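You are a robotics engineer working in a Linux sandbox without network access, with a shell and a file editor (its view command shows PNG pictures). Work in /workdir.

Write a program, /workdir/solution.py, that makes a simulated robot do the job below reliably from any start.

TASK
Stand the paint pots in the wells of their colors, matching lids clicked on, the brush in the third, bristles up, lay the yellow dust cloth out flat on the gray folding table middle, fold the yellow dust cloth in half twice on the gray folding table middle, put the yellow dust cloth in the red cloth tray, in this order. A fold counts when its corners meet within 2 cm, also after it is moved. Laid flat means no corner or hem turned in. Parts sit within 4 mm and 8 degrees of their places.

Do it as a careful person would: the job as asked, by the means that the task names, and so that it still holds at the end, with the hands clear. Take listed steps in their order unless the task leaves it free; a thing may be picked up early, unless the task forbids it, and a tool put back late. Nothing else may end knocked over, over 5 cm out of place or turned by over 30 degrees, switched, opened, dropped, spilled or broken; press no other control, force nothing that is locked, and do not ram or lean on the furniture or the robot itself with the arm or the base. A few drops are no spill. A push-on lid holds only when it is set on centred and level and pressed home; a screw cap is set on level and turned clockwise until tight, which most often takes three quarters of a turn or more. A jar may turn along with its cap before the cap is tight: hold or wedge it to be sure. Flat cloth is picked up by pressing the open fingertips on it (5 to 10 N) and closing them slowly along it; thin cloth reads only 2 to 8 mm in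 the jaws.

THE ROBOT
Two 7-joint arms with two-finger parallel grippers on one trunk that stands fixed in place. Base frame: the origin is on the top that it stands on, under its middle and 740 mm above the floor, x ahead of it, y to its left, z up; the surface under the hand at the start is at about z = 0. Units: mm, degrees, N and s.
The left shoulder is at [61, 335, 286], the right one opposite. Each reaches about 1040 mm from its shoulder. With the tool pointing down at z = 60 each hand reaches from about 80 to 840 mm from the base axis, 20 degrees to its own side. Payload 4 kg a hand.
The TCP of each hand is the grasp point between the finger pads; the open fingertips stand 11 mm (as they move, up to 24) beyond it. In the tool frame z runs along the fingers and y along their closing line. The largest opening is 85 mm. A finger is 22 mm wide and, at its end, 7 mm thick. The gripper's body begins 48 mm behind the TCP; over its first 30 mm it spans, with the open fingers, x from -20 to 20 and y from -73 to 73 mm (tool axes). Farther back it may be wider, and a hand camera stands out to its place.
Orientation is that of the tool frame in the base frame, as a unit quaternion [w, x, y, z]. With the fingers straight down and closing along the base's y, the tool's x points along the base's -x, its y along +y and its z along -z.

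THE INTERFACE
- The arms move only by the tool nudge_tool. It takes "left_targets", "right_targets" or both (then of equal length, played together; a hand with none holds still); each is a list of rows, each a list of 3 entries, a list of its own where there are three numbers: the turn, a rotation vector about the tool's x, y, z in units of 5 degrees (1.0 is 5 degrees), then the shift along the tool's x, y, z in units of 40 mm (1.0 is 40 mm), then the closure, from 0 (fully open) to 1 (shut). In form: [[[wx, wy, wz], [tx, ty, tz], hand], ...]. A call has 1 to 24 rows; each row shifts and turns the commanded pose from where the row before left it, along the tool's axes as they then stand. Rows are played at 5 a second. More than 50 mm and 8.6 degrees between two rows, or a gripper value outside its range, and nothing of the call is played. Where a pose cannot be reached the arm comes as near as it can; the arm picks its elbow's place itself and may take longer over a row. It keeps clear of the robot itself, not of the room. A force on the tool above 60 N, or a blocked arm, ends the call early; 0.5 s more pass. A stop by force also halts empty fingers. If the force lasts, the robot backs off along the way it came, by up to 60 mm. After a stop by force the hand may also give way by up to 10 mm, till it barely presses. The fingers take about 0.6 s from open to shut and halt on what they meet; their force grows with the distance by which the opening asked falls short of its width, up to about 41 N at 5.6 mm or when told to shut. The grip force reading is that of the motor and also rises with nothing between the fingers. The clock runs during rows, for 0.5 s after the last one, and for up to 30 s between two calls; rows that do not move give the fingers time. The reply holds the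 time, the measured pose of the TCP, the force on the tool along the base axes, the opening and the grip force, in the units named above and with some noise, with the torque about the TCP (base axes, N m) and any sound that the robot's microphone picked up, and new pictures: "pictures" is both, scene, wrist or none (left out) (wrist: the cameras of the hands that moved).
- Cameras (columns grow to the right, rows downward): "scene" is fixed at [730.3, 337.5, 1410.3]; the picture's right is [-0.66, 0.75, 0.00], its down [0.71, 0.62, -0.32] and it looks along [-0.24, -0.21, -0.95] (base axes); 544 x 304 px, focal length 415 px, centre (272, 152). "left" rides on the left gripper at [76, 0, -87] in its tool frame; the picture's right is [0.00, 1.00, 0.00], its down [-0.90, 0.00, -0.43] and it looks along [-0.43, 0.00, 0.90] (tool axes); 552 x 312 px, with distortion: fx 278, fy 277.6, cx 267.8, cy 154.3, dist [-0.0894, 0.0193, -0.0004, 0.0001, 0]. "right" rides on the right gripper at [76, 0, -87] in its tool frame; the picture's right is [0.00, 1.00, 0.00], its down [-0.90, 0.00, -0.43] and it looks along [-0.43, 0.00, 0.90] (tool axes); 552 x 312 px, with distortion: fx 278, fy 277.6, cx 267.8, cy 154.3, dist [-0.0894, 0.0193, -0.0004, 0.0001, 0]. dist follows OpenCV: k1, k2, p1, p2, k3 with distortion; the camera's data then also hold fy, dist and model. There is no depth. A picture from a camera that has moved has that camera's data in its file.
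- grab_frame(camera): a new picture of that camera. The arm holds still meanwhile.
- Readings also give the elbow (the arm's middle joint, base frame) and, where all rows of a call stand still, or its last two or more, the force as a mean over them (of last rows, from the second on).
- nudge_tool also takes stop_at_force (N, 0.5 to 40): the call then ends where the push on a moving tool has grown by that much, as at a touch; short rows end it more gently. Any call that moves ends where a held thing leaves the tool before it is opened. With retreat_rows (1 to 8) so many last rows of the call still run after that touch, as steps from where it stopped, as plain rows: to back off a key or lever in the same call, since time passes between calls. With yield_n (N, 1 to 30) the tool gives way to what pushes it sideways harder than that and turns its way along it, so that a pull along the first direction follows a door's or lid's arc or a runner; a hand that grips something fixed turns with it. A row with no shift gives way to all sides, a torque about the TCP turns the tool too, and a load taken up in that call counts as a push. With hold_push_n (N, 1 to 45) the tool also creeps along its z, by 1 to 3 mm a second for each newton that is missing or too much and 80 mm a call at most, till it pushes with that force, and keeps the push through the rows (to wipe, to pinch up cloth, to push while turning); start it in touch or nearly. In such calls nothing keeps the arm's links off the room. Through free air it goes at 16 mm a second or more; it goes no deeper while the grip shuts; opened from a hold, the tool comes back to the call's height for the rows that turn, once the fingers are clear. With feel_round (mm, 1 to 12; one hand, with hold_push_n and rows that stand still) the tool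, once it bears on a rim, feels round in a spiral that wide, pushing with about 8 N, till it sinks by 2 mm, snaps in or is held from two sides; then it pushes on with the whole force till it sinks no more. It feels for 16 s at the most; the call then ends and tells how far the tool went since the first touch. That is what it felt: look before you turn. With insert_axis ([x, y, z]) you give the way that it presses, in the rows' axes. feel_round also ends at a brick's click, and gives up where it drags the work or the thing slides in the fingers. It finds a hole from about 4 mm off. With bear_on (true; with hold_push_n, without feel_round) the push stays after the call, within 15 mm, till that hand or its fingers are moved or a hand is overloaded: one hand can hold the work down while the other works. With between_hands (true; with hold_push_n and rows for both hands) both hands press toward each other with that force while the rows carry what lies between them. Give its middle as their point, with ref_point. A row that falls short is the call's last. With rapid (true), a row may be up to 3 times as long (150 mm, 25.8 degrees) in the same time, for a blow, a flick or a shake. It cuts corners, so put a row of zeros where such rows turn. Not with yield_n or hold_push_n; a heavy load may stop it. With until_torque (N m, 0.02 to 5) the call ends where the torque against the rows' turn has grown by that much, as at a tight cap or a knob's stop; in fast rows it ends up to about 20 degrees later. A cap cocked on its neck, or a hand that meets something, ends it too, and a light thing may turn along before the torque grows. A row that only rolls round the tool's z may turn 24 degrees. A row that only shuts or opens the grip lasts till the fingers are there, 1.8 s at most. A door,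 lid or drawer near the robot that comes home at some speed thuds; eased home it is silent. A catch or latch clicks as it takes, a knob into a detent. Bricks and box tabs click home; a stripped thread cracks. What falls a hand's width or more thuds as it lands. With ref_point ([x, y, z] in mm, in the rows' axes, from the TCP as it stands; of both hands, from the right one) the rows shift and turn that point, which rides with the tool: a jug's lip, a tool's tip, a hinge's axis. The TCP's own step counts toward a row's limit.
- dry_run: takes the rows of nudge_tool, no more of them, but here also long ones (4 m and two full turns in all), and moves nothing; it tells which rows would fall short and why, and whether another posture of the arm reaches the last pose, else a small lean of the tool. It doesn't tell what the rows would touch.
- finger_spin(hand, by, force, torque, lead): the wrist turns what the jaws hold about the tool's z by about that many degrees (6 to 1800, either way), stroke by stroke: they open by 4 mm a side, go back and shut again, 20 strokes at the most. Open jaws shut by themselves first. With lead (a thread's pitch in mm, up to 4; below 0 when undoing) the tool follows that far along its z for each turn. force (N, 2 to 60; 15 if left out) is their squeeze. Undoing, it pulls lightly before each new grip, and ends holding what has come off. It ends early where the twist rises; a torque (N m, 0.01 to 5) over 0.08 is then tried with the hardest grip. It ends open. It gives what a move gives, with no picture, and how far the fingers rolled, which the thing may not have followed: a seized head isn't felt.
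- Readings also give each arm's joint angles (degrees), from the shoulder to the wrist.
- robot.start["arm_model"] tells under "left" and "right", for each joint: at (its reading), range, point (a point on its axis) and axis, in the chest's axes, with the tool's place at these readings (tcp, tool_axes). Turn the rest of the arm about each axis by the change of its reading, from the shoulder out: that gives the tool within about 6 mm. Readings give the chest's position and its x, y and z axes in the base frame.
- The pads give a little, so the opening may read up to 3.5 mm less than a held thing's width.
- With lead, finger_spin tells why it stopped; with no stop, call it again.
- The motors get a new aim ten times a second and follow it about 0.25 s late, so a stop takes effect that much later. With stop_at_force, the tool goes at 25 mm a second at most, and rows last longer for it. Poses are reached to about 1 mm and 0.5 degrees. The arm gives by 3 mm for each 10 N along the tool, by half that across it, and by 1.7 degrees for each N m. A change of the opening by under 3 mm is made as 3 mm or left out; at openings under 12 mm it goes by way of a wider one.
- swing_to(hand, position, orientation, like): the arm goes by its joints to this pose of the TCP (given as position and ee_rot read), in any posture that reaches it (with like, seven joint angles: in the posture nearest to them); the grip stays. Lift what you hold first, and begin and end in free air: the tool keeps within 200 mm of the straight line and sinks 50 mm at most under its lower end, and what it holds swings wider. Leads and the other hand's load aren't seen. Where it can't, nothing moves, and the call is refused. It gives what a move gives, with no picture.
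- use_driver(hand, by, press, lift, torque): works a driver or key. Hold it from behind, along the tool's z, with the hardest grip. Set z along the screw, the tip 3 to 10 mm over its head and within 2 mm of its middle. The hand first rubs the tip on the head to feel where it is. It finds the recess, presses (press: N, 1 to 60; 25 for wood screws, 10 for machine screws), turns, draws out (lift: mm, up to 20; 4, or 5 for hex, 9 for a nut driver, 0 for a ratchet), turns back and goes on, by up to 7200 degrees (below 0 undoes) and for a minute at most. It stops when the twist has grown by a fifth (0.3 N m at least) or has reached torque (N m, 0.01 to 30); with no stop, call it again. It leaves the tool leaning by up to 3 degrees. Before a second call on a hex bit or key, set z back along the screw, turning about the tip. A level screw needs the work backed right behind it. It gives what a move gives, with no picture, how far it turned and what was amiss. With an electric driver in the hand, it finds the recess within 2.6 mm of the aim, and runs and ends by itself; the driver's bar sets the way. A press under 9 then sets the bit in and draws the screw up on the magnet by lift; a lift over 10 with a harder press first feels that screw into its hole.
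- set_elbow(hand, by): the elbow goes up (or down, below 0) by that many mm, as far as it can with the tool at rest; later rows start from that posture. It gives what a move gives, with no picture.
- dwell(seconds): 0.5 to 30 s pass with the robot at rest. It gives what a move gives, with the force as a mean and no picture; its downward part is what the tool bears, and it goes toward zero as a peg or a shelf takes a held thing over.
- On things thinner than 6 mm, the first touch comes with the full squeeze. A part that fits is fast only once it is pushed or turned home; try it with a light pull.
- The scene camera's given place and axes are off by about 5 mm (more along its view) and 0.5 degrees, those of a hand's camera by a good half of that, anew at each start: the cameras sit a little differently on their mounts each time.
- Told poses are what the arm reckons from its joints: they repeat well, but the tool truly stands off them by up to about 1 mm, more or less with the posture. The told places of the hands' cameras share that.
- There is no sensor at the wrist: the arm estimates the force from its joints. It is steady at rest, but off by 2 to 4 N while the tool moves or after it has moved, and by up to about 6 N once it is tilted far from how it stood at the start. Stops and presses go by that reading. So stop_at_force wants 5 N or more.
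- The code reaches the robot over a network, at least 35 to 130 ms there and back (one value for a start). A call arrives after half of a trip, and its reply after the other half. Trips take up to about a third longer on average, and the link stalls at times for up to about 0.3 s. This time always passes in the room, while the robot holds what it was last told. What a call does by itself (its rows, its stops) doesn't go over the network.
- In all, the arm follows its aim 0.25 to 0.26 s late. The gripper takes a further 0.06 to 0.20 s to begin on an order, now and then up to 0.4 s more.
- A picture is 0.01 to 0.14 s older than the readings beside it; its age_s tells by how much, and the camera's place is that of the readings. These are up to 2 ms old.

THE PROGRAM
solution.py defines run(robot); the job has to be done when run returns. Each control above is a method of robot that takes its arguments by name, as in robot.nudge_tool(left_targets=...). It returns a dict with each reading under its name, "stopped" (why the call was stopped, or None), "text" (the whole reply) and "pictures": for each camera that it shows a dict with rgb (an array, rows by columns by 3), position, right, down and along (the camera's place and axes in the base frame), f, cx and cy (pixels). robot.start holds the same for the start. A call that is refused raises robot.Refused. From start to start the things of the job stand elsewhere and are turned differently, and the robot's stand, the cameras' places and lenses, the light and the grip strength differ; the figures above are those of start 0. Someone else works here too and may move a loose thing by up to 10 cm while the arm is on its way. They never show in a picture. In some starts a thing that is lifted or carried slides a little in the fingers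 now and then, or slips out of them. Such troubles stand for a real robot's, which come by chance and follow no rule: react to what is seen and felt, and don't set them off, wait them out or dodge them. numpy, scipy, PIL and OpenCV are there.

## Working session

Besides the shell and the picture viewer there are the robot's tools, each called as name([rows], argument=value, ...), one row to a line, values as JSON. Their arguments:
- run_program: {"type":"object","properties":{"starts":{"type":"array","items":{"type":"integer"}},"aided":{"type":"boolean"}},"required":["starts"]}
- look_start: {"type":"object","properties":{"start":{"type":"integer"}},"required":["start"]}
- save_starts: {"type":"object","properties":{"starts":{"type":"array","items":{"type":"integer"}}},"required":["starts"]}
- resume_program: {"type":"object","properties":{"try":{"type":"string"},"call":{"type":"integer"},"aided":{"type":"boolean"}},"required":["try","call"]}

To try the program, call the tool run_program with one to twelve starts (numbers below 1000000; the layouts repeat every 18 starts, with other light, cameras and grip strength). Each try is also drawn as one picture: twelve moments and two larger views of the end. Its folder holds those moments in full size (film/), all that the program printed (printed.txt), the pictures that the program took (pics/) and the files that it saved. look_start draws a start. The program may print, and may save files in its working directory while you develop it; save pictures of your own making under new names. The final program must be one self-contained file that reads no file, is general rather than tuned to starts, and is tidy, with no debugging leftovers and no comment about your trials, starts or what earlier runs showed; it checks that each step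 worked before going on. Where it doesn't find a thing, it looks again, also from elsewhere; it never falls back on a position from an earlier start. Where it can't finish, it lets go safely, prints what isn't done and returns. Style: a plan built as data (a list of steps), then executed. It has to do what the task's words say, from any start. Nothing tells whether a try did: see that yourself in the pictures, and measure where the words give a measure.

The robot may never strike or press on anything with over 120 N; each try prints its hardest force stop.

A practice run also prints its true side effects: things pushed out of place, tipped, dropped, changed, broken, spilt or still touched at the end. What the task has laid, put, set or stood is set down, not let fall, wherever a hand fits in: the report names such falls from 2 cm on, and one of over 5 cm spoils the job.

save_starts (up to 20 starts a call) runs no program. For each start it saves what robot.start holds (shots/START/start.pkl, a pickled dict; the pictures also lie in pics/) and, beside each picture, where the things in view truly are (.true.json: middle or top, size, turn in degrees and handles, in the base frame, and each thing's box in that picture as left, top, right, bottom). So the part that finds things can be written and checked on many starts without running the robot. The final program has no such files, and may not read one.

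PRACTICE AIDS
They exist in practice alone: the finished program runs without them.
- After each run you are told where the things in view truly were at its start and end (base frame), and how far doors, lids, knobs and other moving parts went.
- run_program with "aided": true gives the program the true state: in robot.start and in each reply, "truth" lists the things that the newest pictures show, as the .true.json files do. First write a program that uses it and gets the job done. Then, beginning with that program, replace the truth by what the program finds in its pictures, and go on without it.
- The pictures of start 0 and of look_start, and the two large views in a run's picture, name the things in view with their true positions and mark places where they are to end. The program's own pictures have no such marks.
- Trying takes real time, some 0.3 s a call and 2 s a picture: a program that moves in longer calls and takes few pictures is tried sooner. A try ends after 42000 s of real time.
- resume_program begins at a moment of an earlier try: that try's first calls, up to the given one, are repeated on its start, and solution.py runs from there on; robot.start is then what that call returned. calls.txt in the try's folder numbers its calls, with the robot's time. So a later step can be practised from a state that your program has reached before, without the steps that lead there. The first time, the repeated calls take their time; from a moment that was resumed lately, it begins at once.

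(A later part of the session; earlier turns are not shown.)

```bash
cd /workdir && cat src/a_core.py src/b_plan.py
```

```text
import contextlib
import dataclasses
import functools
import itertools
import math
import re

import cv2
import numpy as np
from scipy import ndimage, optimize
from scipy.spatial.transform import Rotation

FULL_OPEN = 85.0
CAMERA_TILT = 25.5
CAMERA_PLACE = np.array([76.0, 0.0, -87.0])
WRIST_TO_TCP = 309.5
GIVE = 0.3                      # mm that the arm gives along the tool for each newton


class Trouble(Exception):
    """A step cannot go on as planned."""


# ---------------------------------------------------------------- geometry
# A hand's pose is seven numbers: x, y, z of the TCP, the heading of the tool's x (the camera's side),
# the lean of the fingers toward the base's x and y, in degrees, and the opening.

def unit(v):
    v = np.asarray(v, float)
    return v / max(np.linalg.norm(v), 1e-9)


def apart(a, b):
    return float(np.linalg.norm(np.asarray(a)[:2] - np.asarray(b)[:2]))


def heading(degrees):
    return np.array([math.cos(math.radians(degrees)), math.sin(math.radians(degrees))])


def bearing(v):
    return math.degrees(math.atan2(v[1], v[0]))


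def wrap(degrees, period=360.0):
    return (degrees + period / 2) % period - period / 2


def across(v):
    return np.array([-v[1], v[0]])


def spun(v, degrees):
    """Vectors in the plane, turned anticlockwise."""
    c, s = heading(degrees)
    return np.asarray(v, float) @ np.array([[c, s], [-s, c]])


def pose(xy, z, yaw, lean=(0.0, 0.0), opening=FULL_OPEN):
    return np.array([xy[0], xy[1], z, yaw, lean[0], lean[1], opening], float)


def axes_of(p):
    """The tool's axes, as columns, for one pose or an array of poses."""
    flat = np.radians(np.reshape(p, (-1, 7))[:, 3:6])
    zero = np.zeros(len(flat))
    c, s = np.cos(flat[:, 0]), np.sin(flat[:, 0])
    upright = np.stack([c, s, zero, s, -c, zero, zero, zero, zero - 1], 1).reshape(-1, 3, 3)
    lean = Rotation.from_rotvec(np.c_[flat[:, 2], -flat[:, 1], zero]).as_matrix()
    return (lean @ upright).reshape(np.shape(p)[:-1] + (3, 3))


def pose_of(position, axes, near_yaw, opening):
    z = axes[:, 2]
    lean = unit(z[:2]) * math.degrees(math.acos(np.clip(-z[2], -1, 1)))
    upright = Rotation.from_rotvec([-lean[1], lean[0], 0.0], degrees=True).as_matrix() @ axes
    return pose(position, position[2], near_yaw + wrap(bearing(upright[:, 0]) - near_yaw), lean, opening)


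def moved(p, dxy=(0.0, 0.0), dz=0.0, opening=None):
    p = p + np.array([dxy[0], dxy[1], dz, 0, 0, 0, 0.0])
    if opening is not None:
        p[6] = opening
    return p


def tip_reach(opening):
    """How far the fingertips stand beyond the TCP at this opening."""
    return 24.0 - 0.935 * (56.94 - np.sqrt(57.15 ** 2 - (opening / 2 - 4.9) ** 2))


def tip_pose(xy, z, yaw, lean=(0.0, 0.0), opening=0.0):
    """The pose that puts the middle between the fingertips at this place."""
    return by_tips(pose(xy, z, yaw, lean, opening))


def by_tips(poses):
    """Poses given by the place of the fingertips, as poses of the TCP."""
    poses = np.array(poses)
    poses[..., :3] -= axes_of(poses)[..., 2] * tip_reach(poses[..., 6, None])
    return poses


def tip_of(p):
    return p[:3] + axes_of(p)[:, 2] * tip_reach(p[6])


def view_pose(xy, height, yaw, tilt=CAMERA_TILT, opening=FULL_OPEN):
    """The pose whose camera looks at this place from this height: straight down at the full tilt."""
    p = pose(np.asarray(xy)[:2] + heading(yaw) * height * math.tan(math.radians(CAMERA_TILT - tilt)),
             height, yaw, heading(yaw) * tilt, opening)
    p[:3] -= axes_of(p) @ CAMERA_PLACE
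    return p


def rows_between(a, b, step=45.0, angle=8.0):
    d = b - a
    tilt, lean = math.hypot(d[4], d[5]), max(math.hypot(a[4], a[5]), math.hypot(b[4], b[5]))
    return max(np.linalg.norm(d[:3]) / step, math.hypot(abs(d[3]) + tilt * lean / 120, tilt) / angle)


# ---------------------------------------------------------------- the arms

class Kinematics:
    """An arm's joints, worked for many postures at once."""

    def __init__(self, model, chest, chest_axes, sign):
        frame = np.array(chest_axes, float).T
        self.sign = sign
        self.rest = np.radians(model["at"])
        self.limits = np.array(model["range"], float)
        self.points = np.array(model["point"]) @ frame.T + chest
        self.axes = np.array([unit(a) for a in model["axis"]]) @ frame.T
        self.skews = np.array([np.cross(np.eye(3), a) for a in self.axes])
        self.tcp = frame @ model["tcp"] + chest
        self.tool = Rotation.from_matrix(frame @ np.array(model["tool_axes"]).T).as_matrix()
        self.foot, self.shoulder = self.points[0], self.points[1]
        self.upper = np.linalg.norm(self.points[3] - self.points[1])
        self.fore = np.linalg.norm(self.points[5] - self.points[3])

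    def forward(self, q):
        """For each posture: the TCP, the tool's axes, and each joint's point and axis."""
        rot, shift = np.tile(np.eye(3), (len(q), 1, 1)), np.zeros((len(q), 3))
        points, axes = np.empty((len(q), 7, 3)), np.empty((len(q), 7, 3))
        for i, skew in enumerate(self.skews):
            points[:, i], axes[:, i] = rot @ self.points[i] + shift, rot @ self.axes[i]
            angle = (q[:, i] - self.rest[i])[:, None, None]
            rot = rot @ (np.eye(3) + np.sin(angle) * skew + (1 - np.cos(angle)) * (skew @ skew))
            shift = points[:, i] - rot @ self.points[i]
        return rot @ self.tcp + shift, rot @ self.tool, points, axes

    def follow(self, q, poses, rounds=3):
        """The postures that the least joint motion reaches, their joints' points, and the misses in mm."""
        goal, q = axes_of(poses), q.copy()
        for left in range(rounds, -1, -1):
            tcp, tool, points, axes = self.forward(q)
            twist = np.cross(tool, goal, axis=1).sum(2) / 2
            miss = np.c_[poses[:, :3] - tcp, 200 * twist]
            size = np.linalg.norm(miss, axis=1)
            if not left or size.max() < 1:
                return q, points, size
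            jac = np.concatenate([np.cross(axes, tcp[:, None] - points), 200 * axes], 2)
            miss *= np.minimum(1, 120 / np.maximum(size, 1e-6))[:, None]
            q += (jac @ np.linalg.solve(jac.transpose(0, 2, 1) @ jac + 60 * np.eye(6), miss[..., None]))[..., 0]

    def upright(self, poses):
        """The postures with the elbow up that reach these poses."""
        z = axes_of(poses)[:, :, 2]
        arm = poses[:, :3] - WRIST_TO_TCP * z - self.shoulder
        span = np.clip(np.linalg.norm(arm, axis=1), abs(self.upper - self.fore) + 1, self.upper + self.fore - 1)
        azimuth = np.arctan2(arm[:, 1], arm[:, 0])
        lift = np.arctan2(np.hypot(arm[:, 0], arm[:, 1]), arm[:, 2]) - np.arccos(
            (self.upper ** 2 + span ** 2 - self.fore ** 2) / (2 * self.upper * span))
        bend = np.arccos((span ** 2 - self.upper ** 2 - self.fore ** 2) / (2 * self.upper * self.fore))
        pitch = np.arctan2(z[:, 0] * np.cos(azimuth) + z[:, 1] * np.sin(azimuth), z[:, 2]) % (2 * np.pi)
        roll = -self.sign * (np.radians(poses[:, 3]) - azimuth)
        q = np.c_[-self.sign * azimuth, lift, 0 * lift, bend, 0 * lift, pitch - lift - bend, roll]
        return self.follow(q, poses, 12)[0]


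class Hand:
    """One arm: its model, its newest readings and the pose that it was last told."""

    def __init__(self, side, start):
        self.side = side
        self.sign = 1 if side == "left" else -1
        self.model = Kinematics(start["arm_model"][side], np.array(start["chest position"]), start["chest axes"],
                                self.sign)
        self.read(start)
        self.aim = moved(self.pose, opening=FULL_OPEN)

    def read(self, reply):
        def get(name):
            return np.array(reply[f"{self.side}_{name}"], float)

        w, x, y, z = get("ee_rot")
        self.joints = np.radians(get("joint angles"))
        self.force = get("wrist_force")
        self.opening = float(get("gripper_width"))
        rolled = self.joints.copy()
        rolled[[4, 6]] = 0
        axes = self.model.forward(rolled[None])[3][0]
        yaw = wrap(bearing(axes[5]) - 90) - self.sign * math.degrees(
            self.joints[6] + self.joints[4] * math.cos(self.joints[5]))
        self.pose = pose_of(get("position"), Rotation.from_quat([x, y, z, w]).as_matrix(), yaw, self.opening)

    def outward(self, xy):
        """The heading from the shoulder to this place: the middle of the wrist's range there."""
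        return bearing(np.asarray(xy)[:2] - self.model.shoulder[:2])

    def yaws(self, xy, yaw, period=180.0):
        """The headings, whole periods from this one, that lie in the wrist's range at this place."""
        middle = self.outward(xy)
        first = middle + wrap(yaw - middle, period)
        count = int(180 / period) + 1
        return [first + k * period for k in range(-count, count + 1) if abs(first + k * period - middle) < 165]


class Path:
    """Rows for one hand or both, gathered before they are played."""

    def __init__(self, *hands):
        self.hands = hands
        self.rows = {hand: [hand.aim] for hand in hands}

    def ends(self):
        return [self.rows[hand][-1] for hand in self.hands]

    def to(self, *goals, speed=220.0, rows=1):
        """Straight on to one pose for each hand, at most at this speed in mm/s."""
        count = max([rows] + [math.ceil(rows_between(a, b, speed / 5) - 1e-6) for a, b in zip(self.ends(), goals)])
        for hand, start, goal in zip(self.hands, self.ends(), goals):
            self.rows[hand] += [start + (goal - start) * i / count for i in range(1, count + 1)]
        return self

    def through(self, keys, speed=220.0):
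        """On through a list of poses for each hand, without halting at them."""
        keys = np.array([np.vstack([start, way]) for start, way in zip(self.ends(), keys)])
        legs = [max(rows_between(a, b, speed / 5) for a, b in zip(keys[:, i], keys[:, i + 1])) + 1e-6
                for i in range(keys.shape[1] - 1)]
        marks = np.r_[0, np.cumsum(legs)]
        times = np.linspace(0, marks[-1], math.ceil(marks[-1]) + 1)[1:]
        for hand, way in zip(self.hands, keys):
            self.rows[hand] += list(np.array([np.interp(times, marks, column) for column in way.T]).T)
        return self

    def up(self, dz, **how):
        return self.to(*[moved(p, dz=dz) for p in self.ends()], **how)

    def grip(self, opening, rows=1):
        return self.to(*[moved(p, opening=opening) for p in self.ends()], rows=rows)

    def wait(self, rows):
        return self.to(*self.ends(), rows=rows)


# ---------------------------------------------------------------- rehearsing a motion

FORBIDDEN = 100.0               # the cost from which a way is not gone
SAFE_HEIGHT = 130.0             # fingertips this high pass over all that stands on the table

# Balls that cover the hand, in the tool's axes: x, y when shut, y gained for each mm of opening, z, radius.
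FINGER_BALLS = np.array([(x, s * y, s * 0.5, z, r) for s in (-1, 1) for x, y, z, r in (
    (-6, 3, -5, 5), (6, 3, -5, 5), (-5, 5, -18, 7), (5, 5, -18, 7), (0, 9, -32, 11), (0, 16, -48, 15))])
PALM_BALLS = np.array([(0, -41, -0.14, -68, 22), (0, 41, 0.14, -68, 22), (0, 0, 0, -75, 28), (0, 0, 0, -115, 44),
                       (0, 0, 0, -160, 46), (0, 0, 0, -210, 46), (0, 0, 0, -260, 48), (0, 0, 0, -310, 54),
                       (78, 0, 0, -97, 33), (45, 0, 0, -120, 30)])
HAND_BALLS = np.vstack([FINGER_BALLS, PALM_BALLS])
COLUMN_HEIGHTS = np.arange(30.0, 300, 50)
BALL_RADII = np.r_[HAND_BALLS[:, 4], [48.0] * 4, [54.0] * 6, [52.0] * len(COLUMN_HEIGHTS)]
OUTER = slice(0, len(HAND_BALLS))
COARSE = np.r_[4, 10, len(FINGER_BALLS):len(BALL_RADII)]
COARSE_RADII = BALL_RADII[COARSE] + np.r_[18, 18, [0] * (len(COARSE) - 2)]
# The robot's own middle: its foot, the plate on it, the mast and the head.
TRUNK_BALLS = np.array([(0, 0, 15, 54), (45, 0, 98, 36), (0, 0, 98, 40), (-50, 0, 98, 40), (-100, 0, 98, 45)]
                       + [(-0.27 * z, 0, 100 + z, 32) for z in range(40, 800, 45)] + [(-220, 0, 950, 130)], float)


def hand_balls(poses):
    opening = poses[..., 6, None]
    z = HAND_BALLS[:, 3] + (np.arange(len(HAND_BALLS)) < len(FINGER_BALLS)) * tip_reach(opening)
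    local = np.stack([HAND_BALLS[:, 0] + 0 * z, HAND_BALLS[:, 1] + HAND_BALLS[:, 2] * opening, z], -1)
    return poses[..., None, :3] + local @ np.swapaxes(axes_of(poses), -1, -2)


def arm_balls(model, poses, points):
    shoulder, elbow, wrist = (points[..., i, None, :] for i in (1, 3, 5))
    column = np.c_[np.tile(model.foot[:2], (len(COLUMN_HEIGHTS), 1)), COLUMN_HEIGHTS]
    return np.concatenate([hand_balls(poses),
                           wrist + (elbow - wrist) * np.linspace(0.2, 0.8, 4)[:, None],
                           elbow + (shoulder - elbow) * np.linspace(0, 0.85, 6)[:, None],
                           np.broadcast_to(column, poses.shape[:-1] + column.shape)], -2)


def gap_between(a, a_radii, b, b_radii):
    """The least gap between two sets of balls, over all leading axes."""
    square = (a ** 2).sum(-1)[..., :, None] + (b ** 2).sum(-1)[..., None, :] - 2 * a @ np.swapaxes(b, -1, -2)
    return (np.sqrt(np.maximum(square, 0)) - a_radii[:, None] - b_radii).min((-1, -2))


def block(a, b, radius, height):
    """Something that stands on the table: a line in the plane, a radius round it, and its height."""
    return np.array([a[0], a[1], b[0], b[1], radius, height], float)


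def table_top(left_edge):
    return block((-1e4, left_edge - 1e5), (1e4, left_edge - 1e5), 1e5, 0)


def plan_gap(xy, blocks):
    """How far each point lies from each block's outline, seen from above."""
    start, line = blocks[:, :2], blocks[:, 2:4] - blocks[:, :2]
    offset = np.asarray(xy)[..., None, :2] - start
    along = np.clip((offset * line).sum(-1) / np.maximum((line ** 2).sum(-1), 1e-9), 0, 1)
    return np.linalg.norm(offset - along[..., None] * line, axis=-1) - blocks[:, 4]


def block_gap(balls, radii, blocks):
    if not len(blocks):
        return np.full(balls.shape[:-2], 1e3)
    blocks = np.array(blocks)
    side, above = plan_gap(balls, blocks), balls[..., 2, None] - blocks[:, 5]
    gap = np.hypot(np.maximum(side, 0), np.maximum(above, 0)) + np.minimum(np.maximum(side, above), 0)
    return (gap - radii[:, None]).min((-1, -2))


def squeeze(margin, hard, easy):
    """A cost that is nothing with an easy margin, 1 at the hard limit and forbidding beyond it."""
    short = np.maximum(easy - margin, 0) / (easy - hard)
    return np.where(margin < hard, FORBIDDEN * short, short ** 2)


LEANS = np.array([[(x, y) for y in range(-40, 41, 8)] for x in range(-32, 33, 8)], float)


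def lean_strains(hand, tips, leans):
    """How hard it comes to the arm to have its fingertips at each place with each of that place's leans."""
    angle = np.radians(np.linalg.norm(leans, axis=-1, keepdims=True))
    back = np.concatenate([-np.radians(leans) * np.sinc(angle / np.pi), np.cos(angle)], -1)
    arm = tips[:, None, None] + back * (WRIST_TO_TCP + 24) - hand.model.shoulder
    span, aside = np.linalg.norm(arm, axis=-1), np.linalg.norm(arm[..., :2], axis=-1)
    trunk = gap_between(tips[:, None, None, None] + back[..., None, :] * np.array([[110.0], [220.0], [330.0]]),
                        np.full(3, 52.0), TRUNK_BALLS[:9, :3], TRUNK_BALLS[:9, 3])
    return sum((np.maximum(short, 0) / scale) ** 2 for short, scale in (
        (280 - span, 14), (span - 695, 14), (190 - aside, 40), (35 - trunk, 12), (angle[..., 0] - 0.72, 0.03)))


def easy_leans(tips, wishes):
    """For each hand and place of its fingertips, a lean near the wished one that keeps the arm at ease.

    Hands that are near each other splay apart, and lean alike along the line between them."""
    first, last = (tips[hand][:, :2] for hand in (list(tips)[0], list(tips)[-1]))
    span = np.linalg.norm(last - first, axis=1)[:, None, None, None]
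    line = np.where(span > 1, (last - first)[:, None, None] / np.maximum(span, 1), [1.0, 0.0])
    grid = LEANS[..., :1] * line + LEANS[..., 1:] * line[..., ::-1] * [-1, 1]
    costs, splays = {}, {}
    for hand, side in zip(tips, (1, -1)):
        splays[hand] = line * side * np.clip((160 - span) / 6, 0, 12) * (span > 1)
        costs[hand] = lean_strains(hand, tips[hand], grid + splays[hand]) \
            + ((grid - wishes[:, None, None]) ** 2).sum(-1) / 15 ** 2
    shared = sum(cost.min(2, keepdims=True) for cost in costs.values())
    leans = {}
    for hand, cost in costs.items():
        cost = np.where(span[..., 0] < 200, cost - cost.min(2, keepdims=True) + shared, cost)
        weight = np.exp(-4 * (cost - cost.min((1, 2), keepdims=True)))[..., None]
        leans[hand] = (weight * grid).sum((1, 2)) / weight.sum((1, 2)) + splays[hand][:, 0, 0]
    return leans


class Rehearsal:
    """Ways that one hand might go, each a list of key poses, tried on the arm's model."""

    def __init__(self, hand, ways, blocks, from_here=False, steps=3, leaving=False):
        self.ways = np.array(ways)
        model = hand.model
        share = np.arange(1, steps + 1)[:, None] / steps
        legs = self.ways[:, :-1, None] + np.diff(self.ways, axis=1)[:, :, None] * share
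        poses = np.concatenate([self.ways[:, :1], legs.reshape(len(ways), -1, 7)], 1)
        q = np.tile(hand.joints, (len(ways), 1)) if from_here else model.upright(poses[:, 0])
        joints, points, misses = [], [], []
        poses = poses[:, int(leaving):]
        for i in range(poses.shape[1]):
            q, at, miss = model.follow(q, poses[:, i], 6)
            joints.append(q), points.append(at), misses.append(miss)
        self.joints = np.degrees(np.stack(joints, 1))
        balls = arm_balls(model, poses, np.stack(points, 1))
        self.balls = balls[:, :, COARSE]
        room = np.minimum(self.joints - model.limits[:, 0], model.limits[:, 1] - self.joints).min(1)
        own = len(BALL_RADII) - len(COLUMN_HEIGHTS) - 1
        self.parts = {
            "reach": squeeze(-np.max(misses, 0), -6.0, -2.0),
            "joints": squeeze(room, np.array([8, 8, 8, 2.5, 8, 3, 7]), np.array([40, 30, 60, 14, 50, 15, 35])).sum(1),
            "trunk": squeeze(gap_between(self.balls, COARSE_RADII, TRUNK_BALLS[:, :3], TRUNK_BALLS[:, 3]).min(1), 8, 35),
            "column": squeeze(gap_between(balls[:, :, OUTER], BALL_RADII[OUTER], balls[:, :, own:],
                                          BALL_RADII[own:]).min(1), 15, 45),
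            "things": 3 * squeeze(block_gap(balls[:, :, OUTER], BALL_RADII[OUTER], blocks[1:]).min(1), 1.5, 14),
            "table": squeeze(block_gap(balls[:, :, len(FINGER_BALLS):own], BALL_RADII[len(FINGER_BALLS):own],
                                       blocks[:1]).min(1), 6, 20)}
        self.cost = sum(self.parts.values())

    def clear_of(self, balls):
        return squeeze(gap_between(self.balls, COARSE_RADII, balls, COARSE_RADII).min(1), 10, 45)


class Body:
    """The robot's controls."""

    def __init__(self, robot):
        self.robot = robot
        self.left, self.right = self.hands = [Hand(side, robot.start) for side in ("left", "right")]
        self.reply = robot.start
        self.heard, self.row_reached = "", 0
        self.table = table_top(1e4)
        self.things = lambda: []

    def blocks(self):
        """The table's top and then all that stands on it."""
        return [self.table] + self.things()

    def other(self, hand):
        return self.right if hand is self.left else self.left

    def take(self, reply):
        self.reply = reply
        self.heard += reply["text"]
        for hand in self.hands:
            hand.read(reply)
        return reply["stopped"]

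    @staticmethod
    def row(a, b):
        axes = axes_of(a)
        spin = Rotation.from_matrix(axes.T @ axes_of(b)).as_rotvec(degrees=True) / 5
        return [spin.tolist(), (axes.T @ (b[:3] - a[:3]) / 40).tolist(), float(np.clip(1 - b[6] / FULL_OPEN, 0, 1))]

    def play(self, path, **options):
        """Plays a path; tells why it stopped early, or None."""
        count = len(path.rows[path.hands[0]]) - 1
        for first in range(0, count, 24):
            rows = {hand: path.rows[hand][first:first + 25] for hand in path.hands}
            targets = {hand.side + "_targets": [self.row(a, b) for a, b in zip(poses, poses[1:])]
                       for hand, poses in rows.items()}
            stopped = self.take(self.robot.nudge_tool(**targets, **options))
            for hand, poses in rows.items():
                hand.aim = poses[-1]
                if stopped or "hold_push_n" in options or rows_between(hand.aim, hand.pose, 1.6, 1.0) > 1:
                    down = axes_of(hand.pose)[:, 2]
                    load = -float(hand.force @ down)
                    hand.aim = moved(hand.pose, opening=hand.aim[6])
                    hand.aim[:3] += down * GIVE * (load if load > 4 and not stopped else 0)
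            if stopped:
                row = re.search(r"row (\d+)", stopped)
                self.row_reached = min(count, first + (int(row.group(1)) if row else 24))
                return stopped
        return None

    def play_out(self, path):
        """Plays a path to its end, also where the cloth leaves a hand on the way; tells whether it did leave."""
        stopped, left = self.play(path), False
        while stopped:
            if "left the tool" not in stopped:
                raise Trouble(f"the way is barred: {stopped}")
            rest = [path.rows[hand][self.row_reached:] for hand in path.hands]
            path, left = Path(*path.hands).through(rest, 130), True
            stopped = self.play(path)
        return left

    def rate(self, ways):
        """The cost of each way. Both hands go the ways of the same number together; a hand with none rests."""
        trials = [Rehearsal(hand, ways.get(hand, [[self.rest_pose(hand)]]), self.blocks()) for hand in self.hands]
        return trials[0].cost + trials[1].cost + 2 * trials[0].clear_of(trials[1].balls)

    def polish(self, ways, stiffness, rounds=5, count=36):
        """Searches at random for leans that make these ways easier; the fingertips keep their places.

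        For each key, the stiffness is the cost of ten degrees; the first key keeps its lean. Gives the cost and the ways."""
        random = np.random.default_rng(0)
        tips = {hand: np.array([np.r_[tip_of(p), p[3:]] for p in way]) for hand, way in ways.items()}
        places = np.linspace(0, 4, len(stiffness))[:, None]
        blend = np.maximum(0, 1 - abs(places - np.arange(1, 5)))
        blend[1:, 0] = np.maximum(blend[1:, 0], places[1:, 0] < 1)
        best, spread = np.zeros((len(ways), 4, 2)), 9.0
        for _ in range(rounds):
            shape = (count,) + best.shape
            draws = best + spread * (random.normal(size=shape) * 0.6 + random.normal(size=(count, 1, 4, 2)) * 0.7) \
                * (random.random((count, 1, 4, 1)) < 0.7)
            draws[0] = best
            offsets = np.zeros((count, len(ways), len(stiffness), 7))
            offsets[..., 4:6] = blend @ draws
            tried = {hand: by_tips(keys + offsets[:, i]) for i, (hand, keys) in enumerate(tips.items())}
            costs = self.rate(tried) + ((offsets / 10) ** 2).sum((1, 3)) @ stiffness
            i = np.argmin(costs)
            best, spread = draws[i], spread * (0.9 if costs[i] > FORBIDDEN else 0.6)
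        return float(costs[i]), {hand: keys[i] for hand, keys in tried.items()}

    def swing(self, hand, goal):
        """Goes by the joints to this pose, with the elbow up; tells what hindered it, or None."""
        x, y, z, w = Rotation.from_matrix(axes_of(goal)).as_quat()
        like = np.degrees(hand.model.upright(goal[None])[0])
        try:
            stopped = self.take(self.robot.swing_to(hand=hand.side, position=goal[:3].tolist(),
                                                    orientation=[w, x, y, z], like=like.tolist()))
        except self.robot.Refused as refusal:
            return str(refusal)
        hand.aim = moved(hand.pose, opening=hand.aim[6])
        return stopped

    def rest_pose(self, hand):
        return pose((350, 430), 260, 0, opening=hand.aim[6]) if hand is self.left else \
            pose((290, -270), 260, 20, opening=hand.aim[6])

    def routes(self, hand, goal):
        """Ways of five keys from where the hand is to the goal: at once, early or late, over the top or by the side."""
        start, rest = hand.aim, self.rest_pose(hand)
        quarters = [start + (goal - start) * i / 4 for i in range(5)]
        bow = np.outer([0, 0.8, 1, 0.8, 0], np.eye(7)[2] * 90)
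        out = np.outer([0, 0.8, 1, 0.8, 0], np.r_[heading(hand.outward(quarters[2])) * 110, np.zeros(5)])
        rest[3] = quarters[2][3]
        ways = np.array([quarters, quarters + bow, quarters + out, quarters + out + bow,
                         [start, quarters[2], goal, goal, goal], [start, start, start, quarters[2], goal],
                         [start, rest, rest, rest, goal], [start, rest, goal, goal, goal]])
        lengths = [sum(rows_between(a, b) for a, b in zip(way, way[1:])) for way in ways]
        return ways, np.array(lengths) / 25 + [0, 0.1, 0.1, 0.2, 0.3, 0.3, 0.3, 0.3]

    def best_route(self, goals):
        """The best routes of the left and the right hand to their goals, and their cost."""
        routes = [self.routes(hand, goals[hand]) for hand in self.hands]
        trials = [Rehearsal(hand, ways, self.blocks(), True, leaving=True) for hand, (ways, _) in zip(self.hands, routes)]
        left, right = (trial.cost + (trial.joints[:, -1, 2] / 60) ** 2 + extra for trial, (_, extra) in zip(trials, routes))
        gaps = gap_between(trials[0].balls[:, None], COARSE_RADII, trials[1].balls[None], COARSE_RADII)
        total = left[:, None] + right + 2 * squeeze(gaps[:, :, 1:].min(2), 8, 45)
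        i, j = np.unravel_index(np.argmin(total), total.shape)
        return (routes[0][0][i], routes[1][0][j]), float(total[i, j])

    def travel(self, goals):
        """Takes the hands through free air to these poses; a hand with no goal gives way if it must."""
        low = [hand for hand in goals if tip_of(hand.aim)[2] < SAFE_HEIGHT - 25 and apart(hand.aim, goals[hand]) > 40]
        if low:
            self.play(Path(*low).to(*[moved(hand.aim, dz=SAFE_HEIGHT - tip_of(hand.aim)[2]) for hand in low]))
        ways, cost = self.best_route({hand: goals.get(hand, hand.aim) for hand in self.hands})
        if len(goals) == 1 and cost > 2:
            aside = self.best_route({hand: goals.get(hand, self.rest_pose(hand)) for hand in self.hands})
            ways, cost = min((ways, cost), (aside[0], aside[1] + 0.5), key=lambda choice: choice[1])
        if cost < FORBIDDEN:
            moving = {hand: way for hand, way in zip(self.hands, ways) if hand in goals or np.ptp(way, axis=0).any()}
            stopped = self.play(Path(*moving).through(moving.values()))
        else:
            stopped = self.swing_round(goals)
        if not stopped and not self.arrived(goals):
            stopped = self.swing_round(goals) or (None if self.arrived(goals) else "an arm fell short")
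        if stopped:
            raise Trouble(f"the way is barred: {stopped}")

    def arrived(self, goals):
        """Brings elbows that have drifted sideways back up; tells whether the hands are at their goals, and at ease."""
        for hand in goals:
            if abs(math.degrees(hand.joints[2])) > 22:
                with contextlib.suppress(self.robot.Refused):
                    self.take(self.robot.set_elbow(hand=hand.side, by=150))
        return all(rows_between(hand.pose, goal, 9, 5) < 1 and abs(math.degrees(hand.joints[2])) < 80
                   for hand, goal in goals.items())

    def swing_round(self, goals):
        """Reaches the goals by the joints and by way of the rest poses, where no straight route serves."""
        for hand in sorted(self.hands, key=lambda hand: -hand.sign * hand.aim[1]):
            if rows_between(hand.aim, self.rest_pose(hand)) > 0.5:
                self.swing(hand, self.rest_pose(hand))
        ways, cost = self.best_route({hand: goals.get(hand, hand.aim) for hand in self.hands})
        if cost < FORBIDDEN:
            return self.play(Path(*self.hands).through(ways))
        for hand, goal in goals.items():
            stopped = self.swing(hand, moved(goal, dz=max(0.0, SAFE_HEIGHT + 30 - tip_of(goal)[2])))
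            if stopped:
                return stopped
        return self.play(Path(*goals).to(*goals.values()))
```

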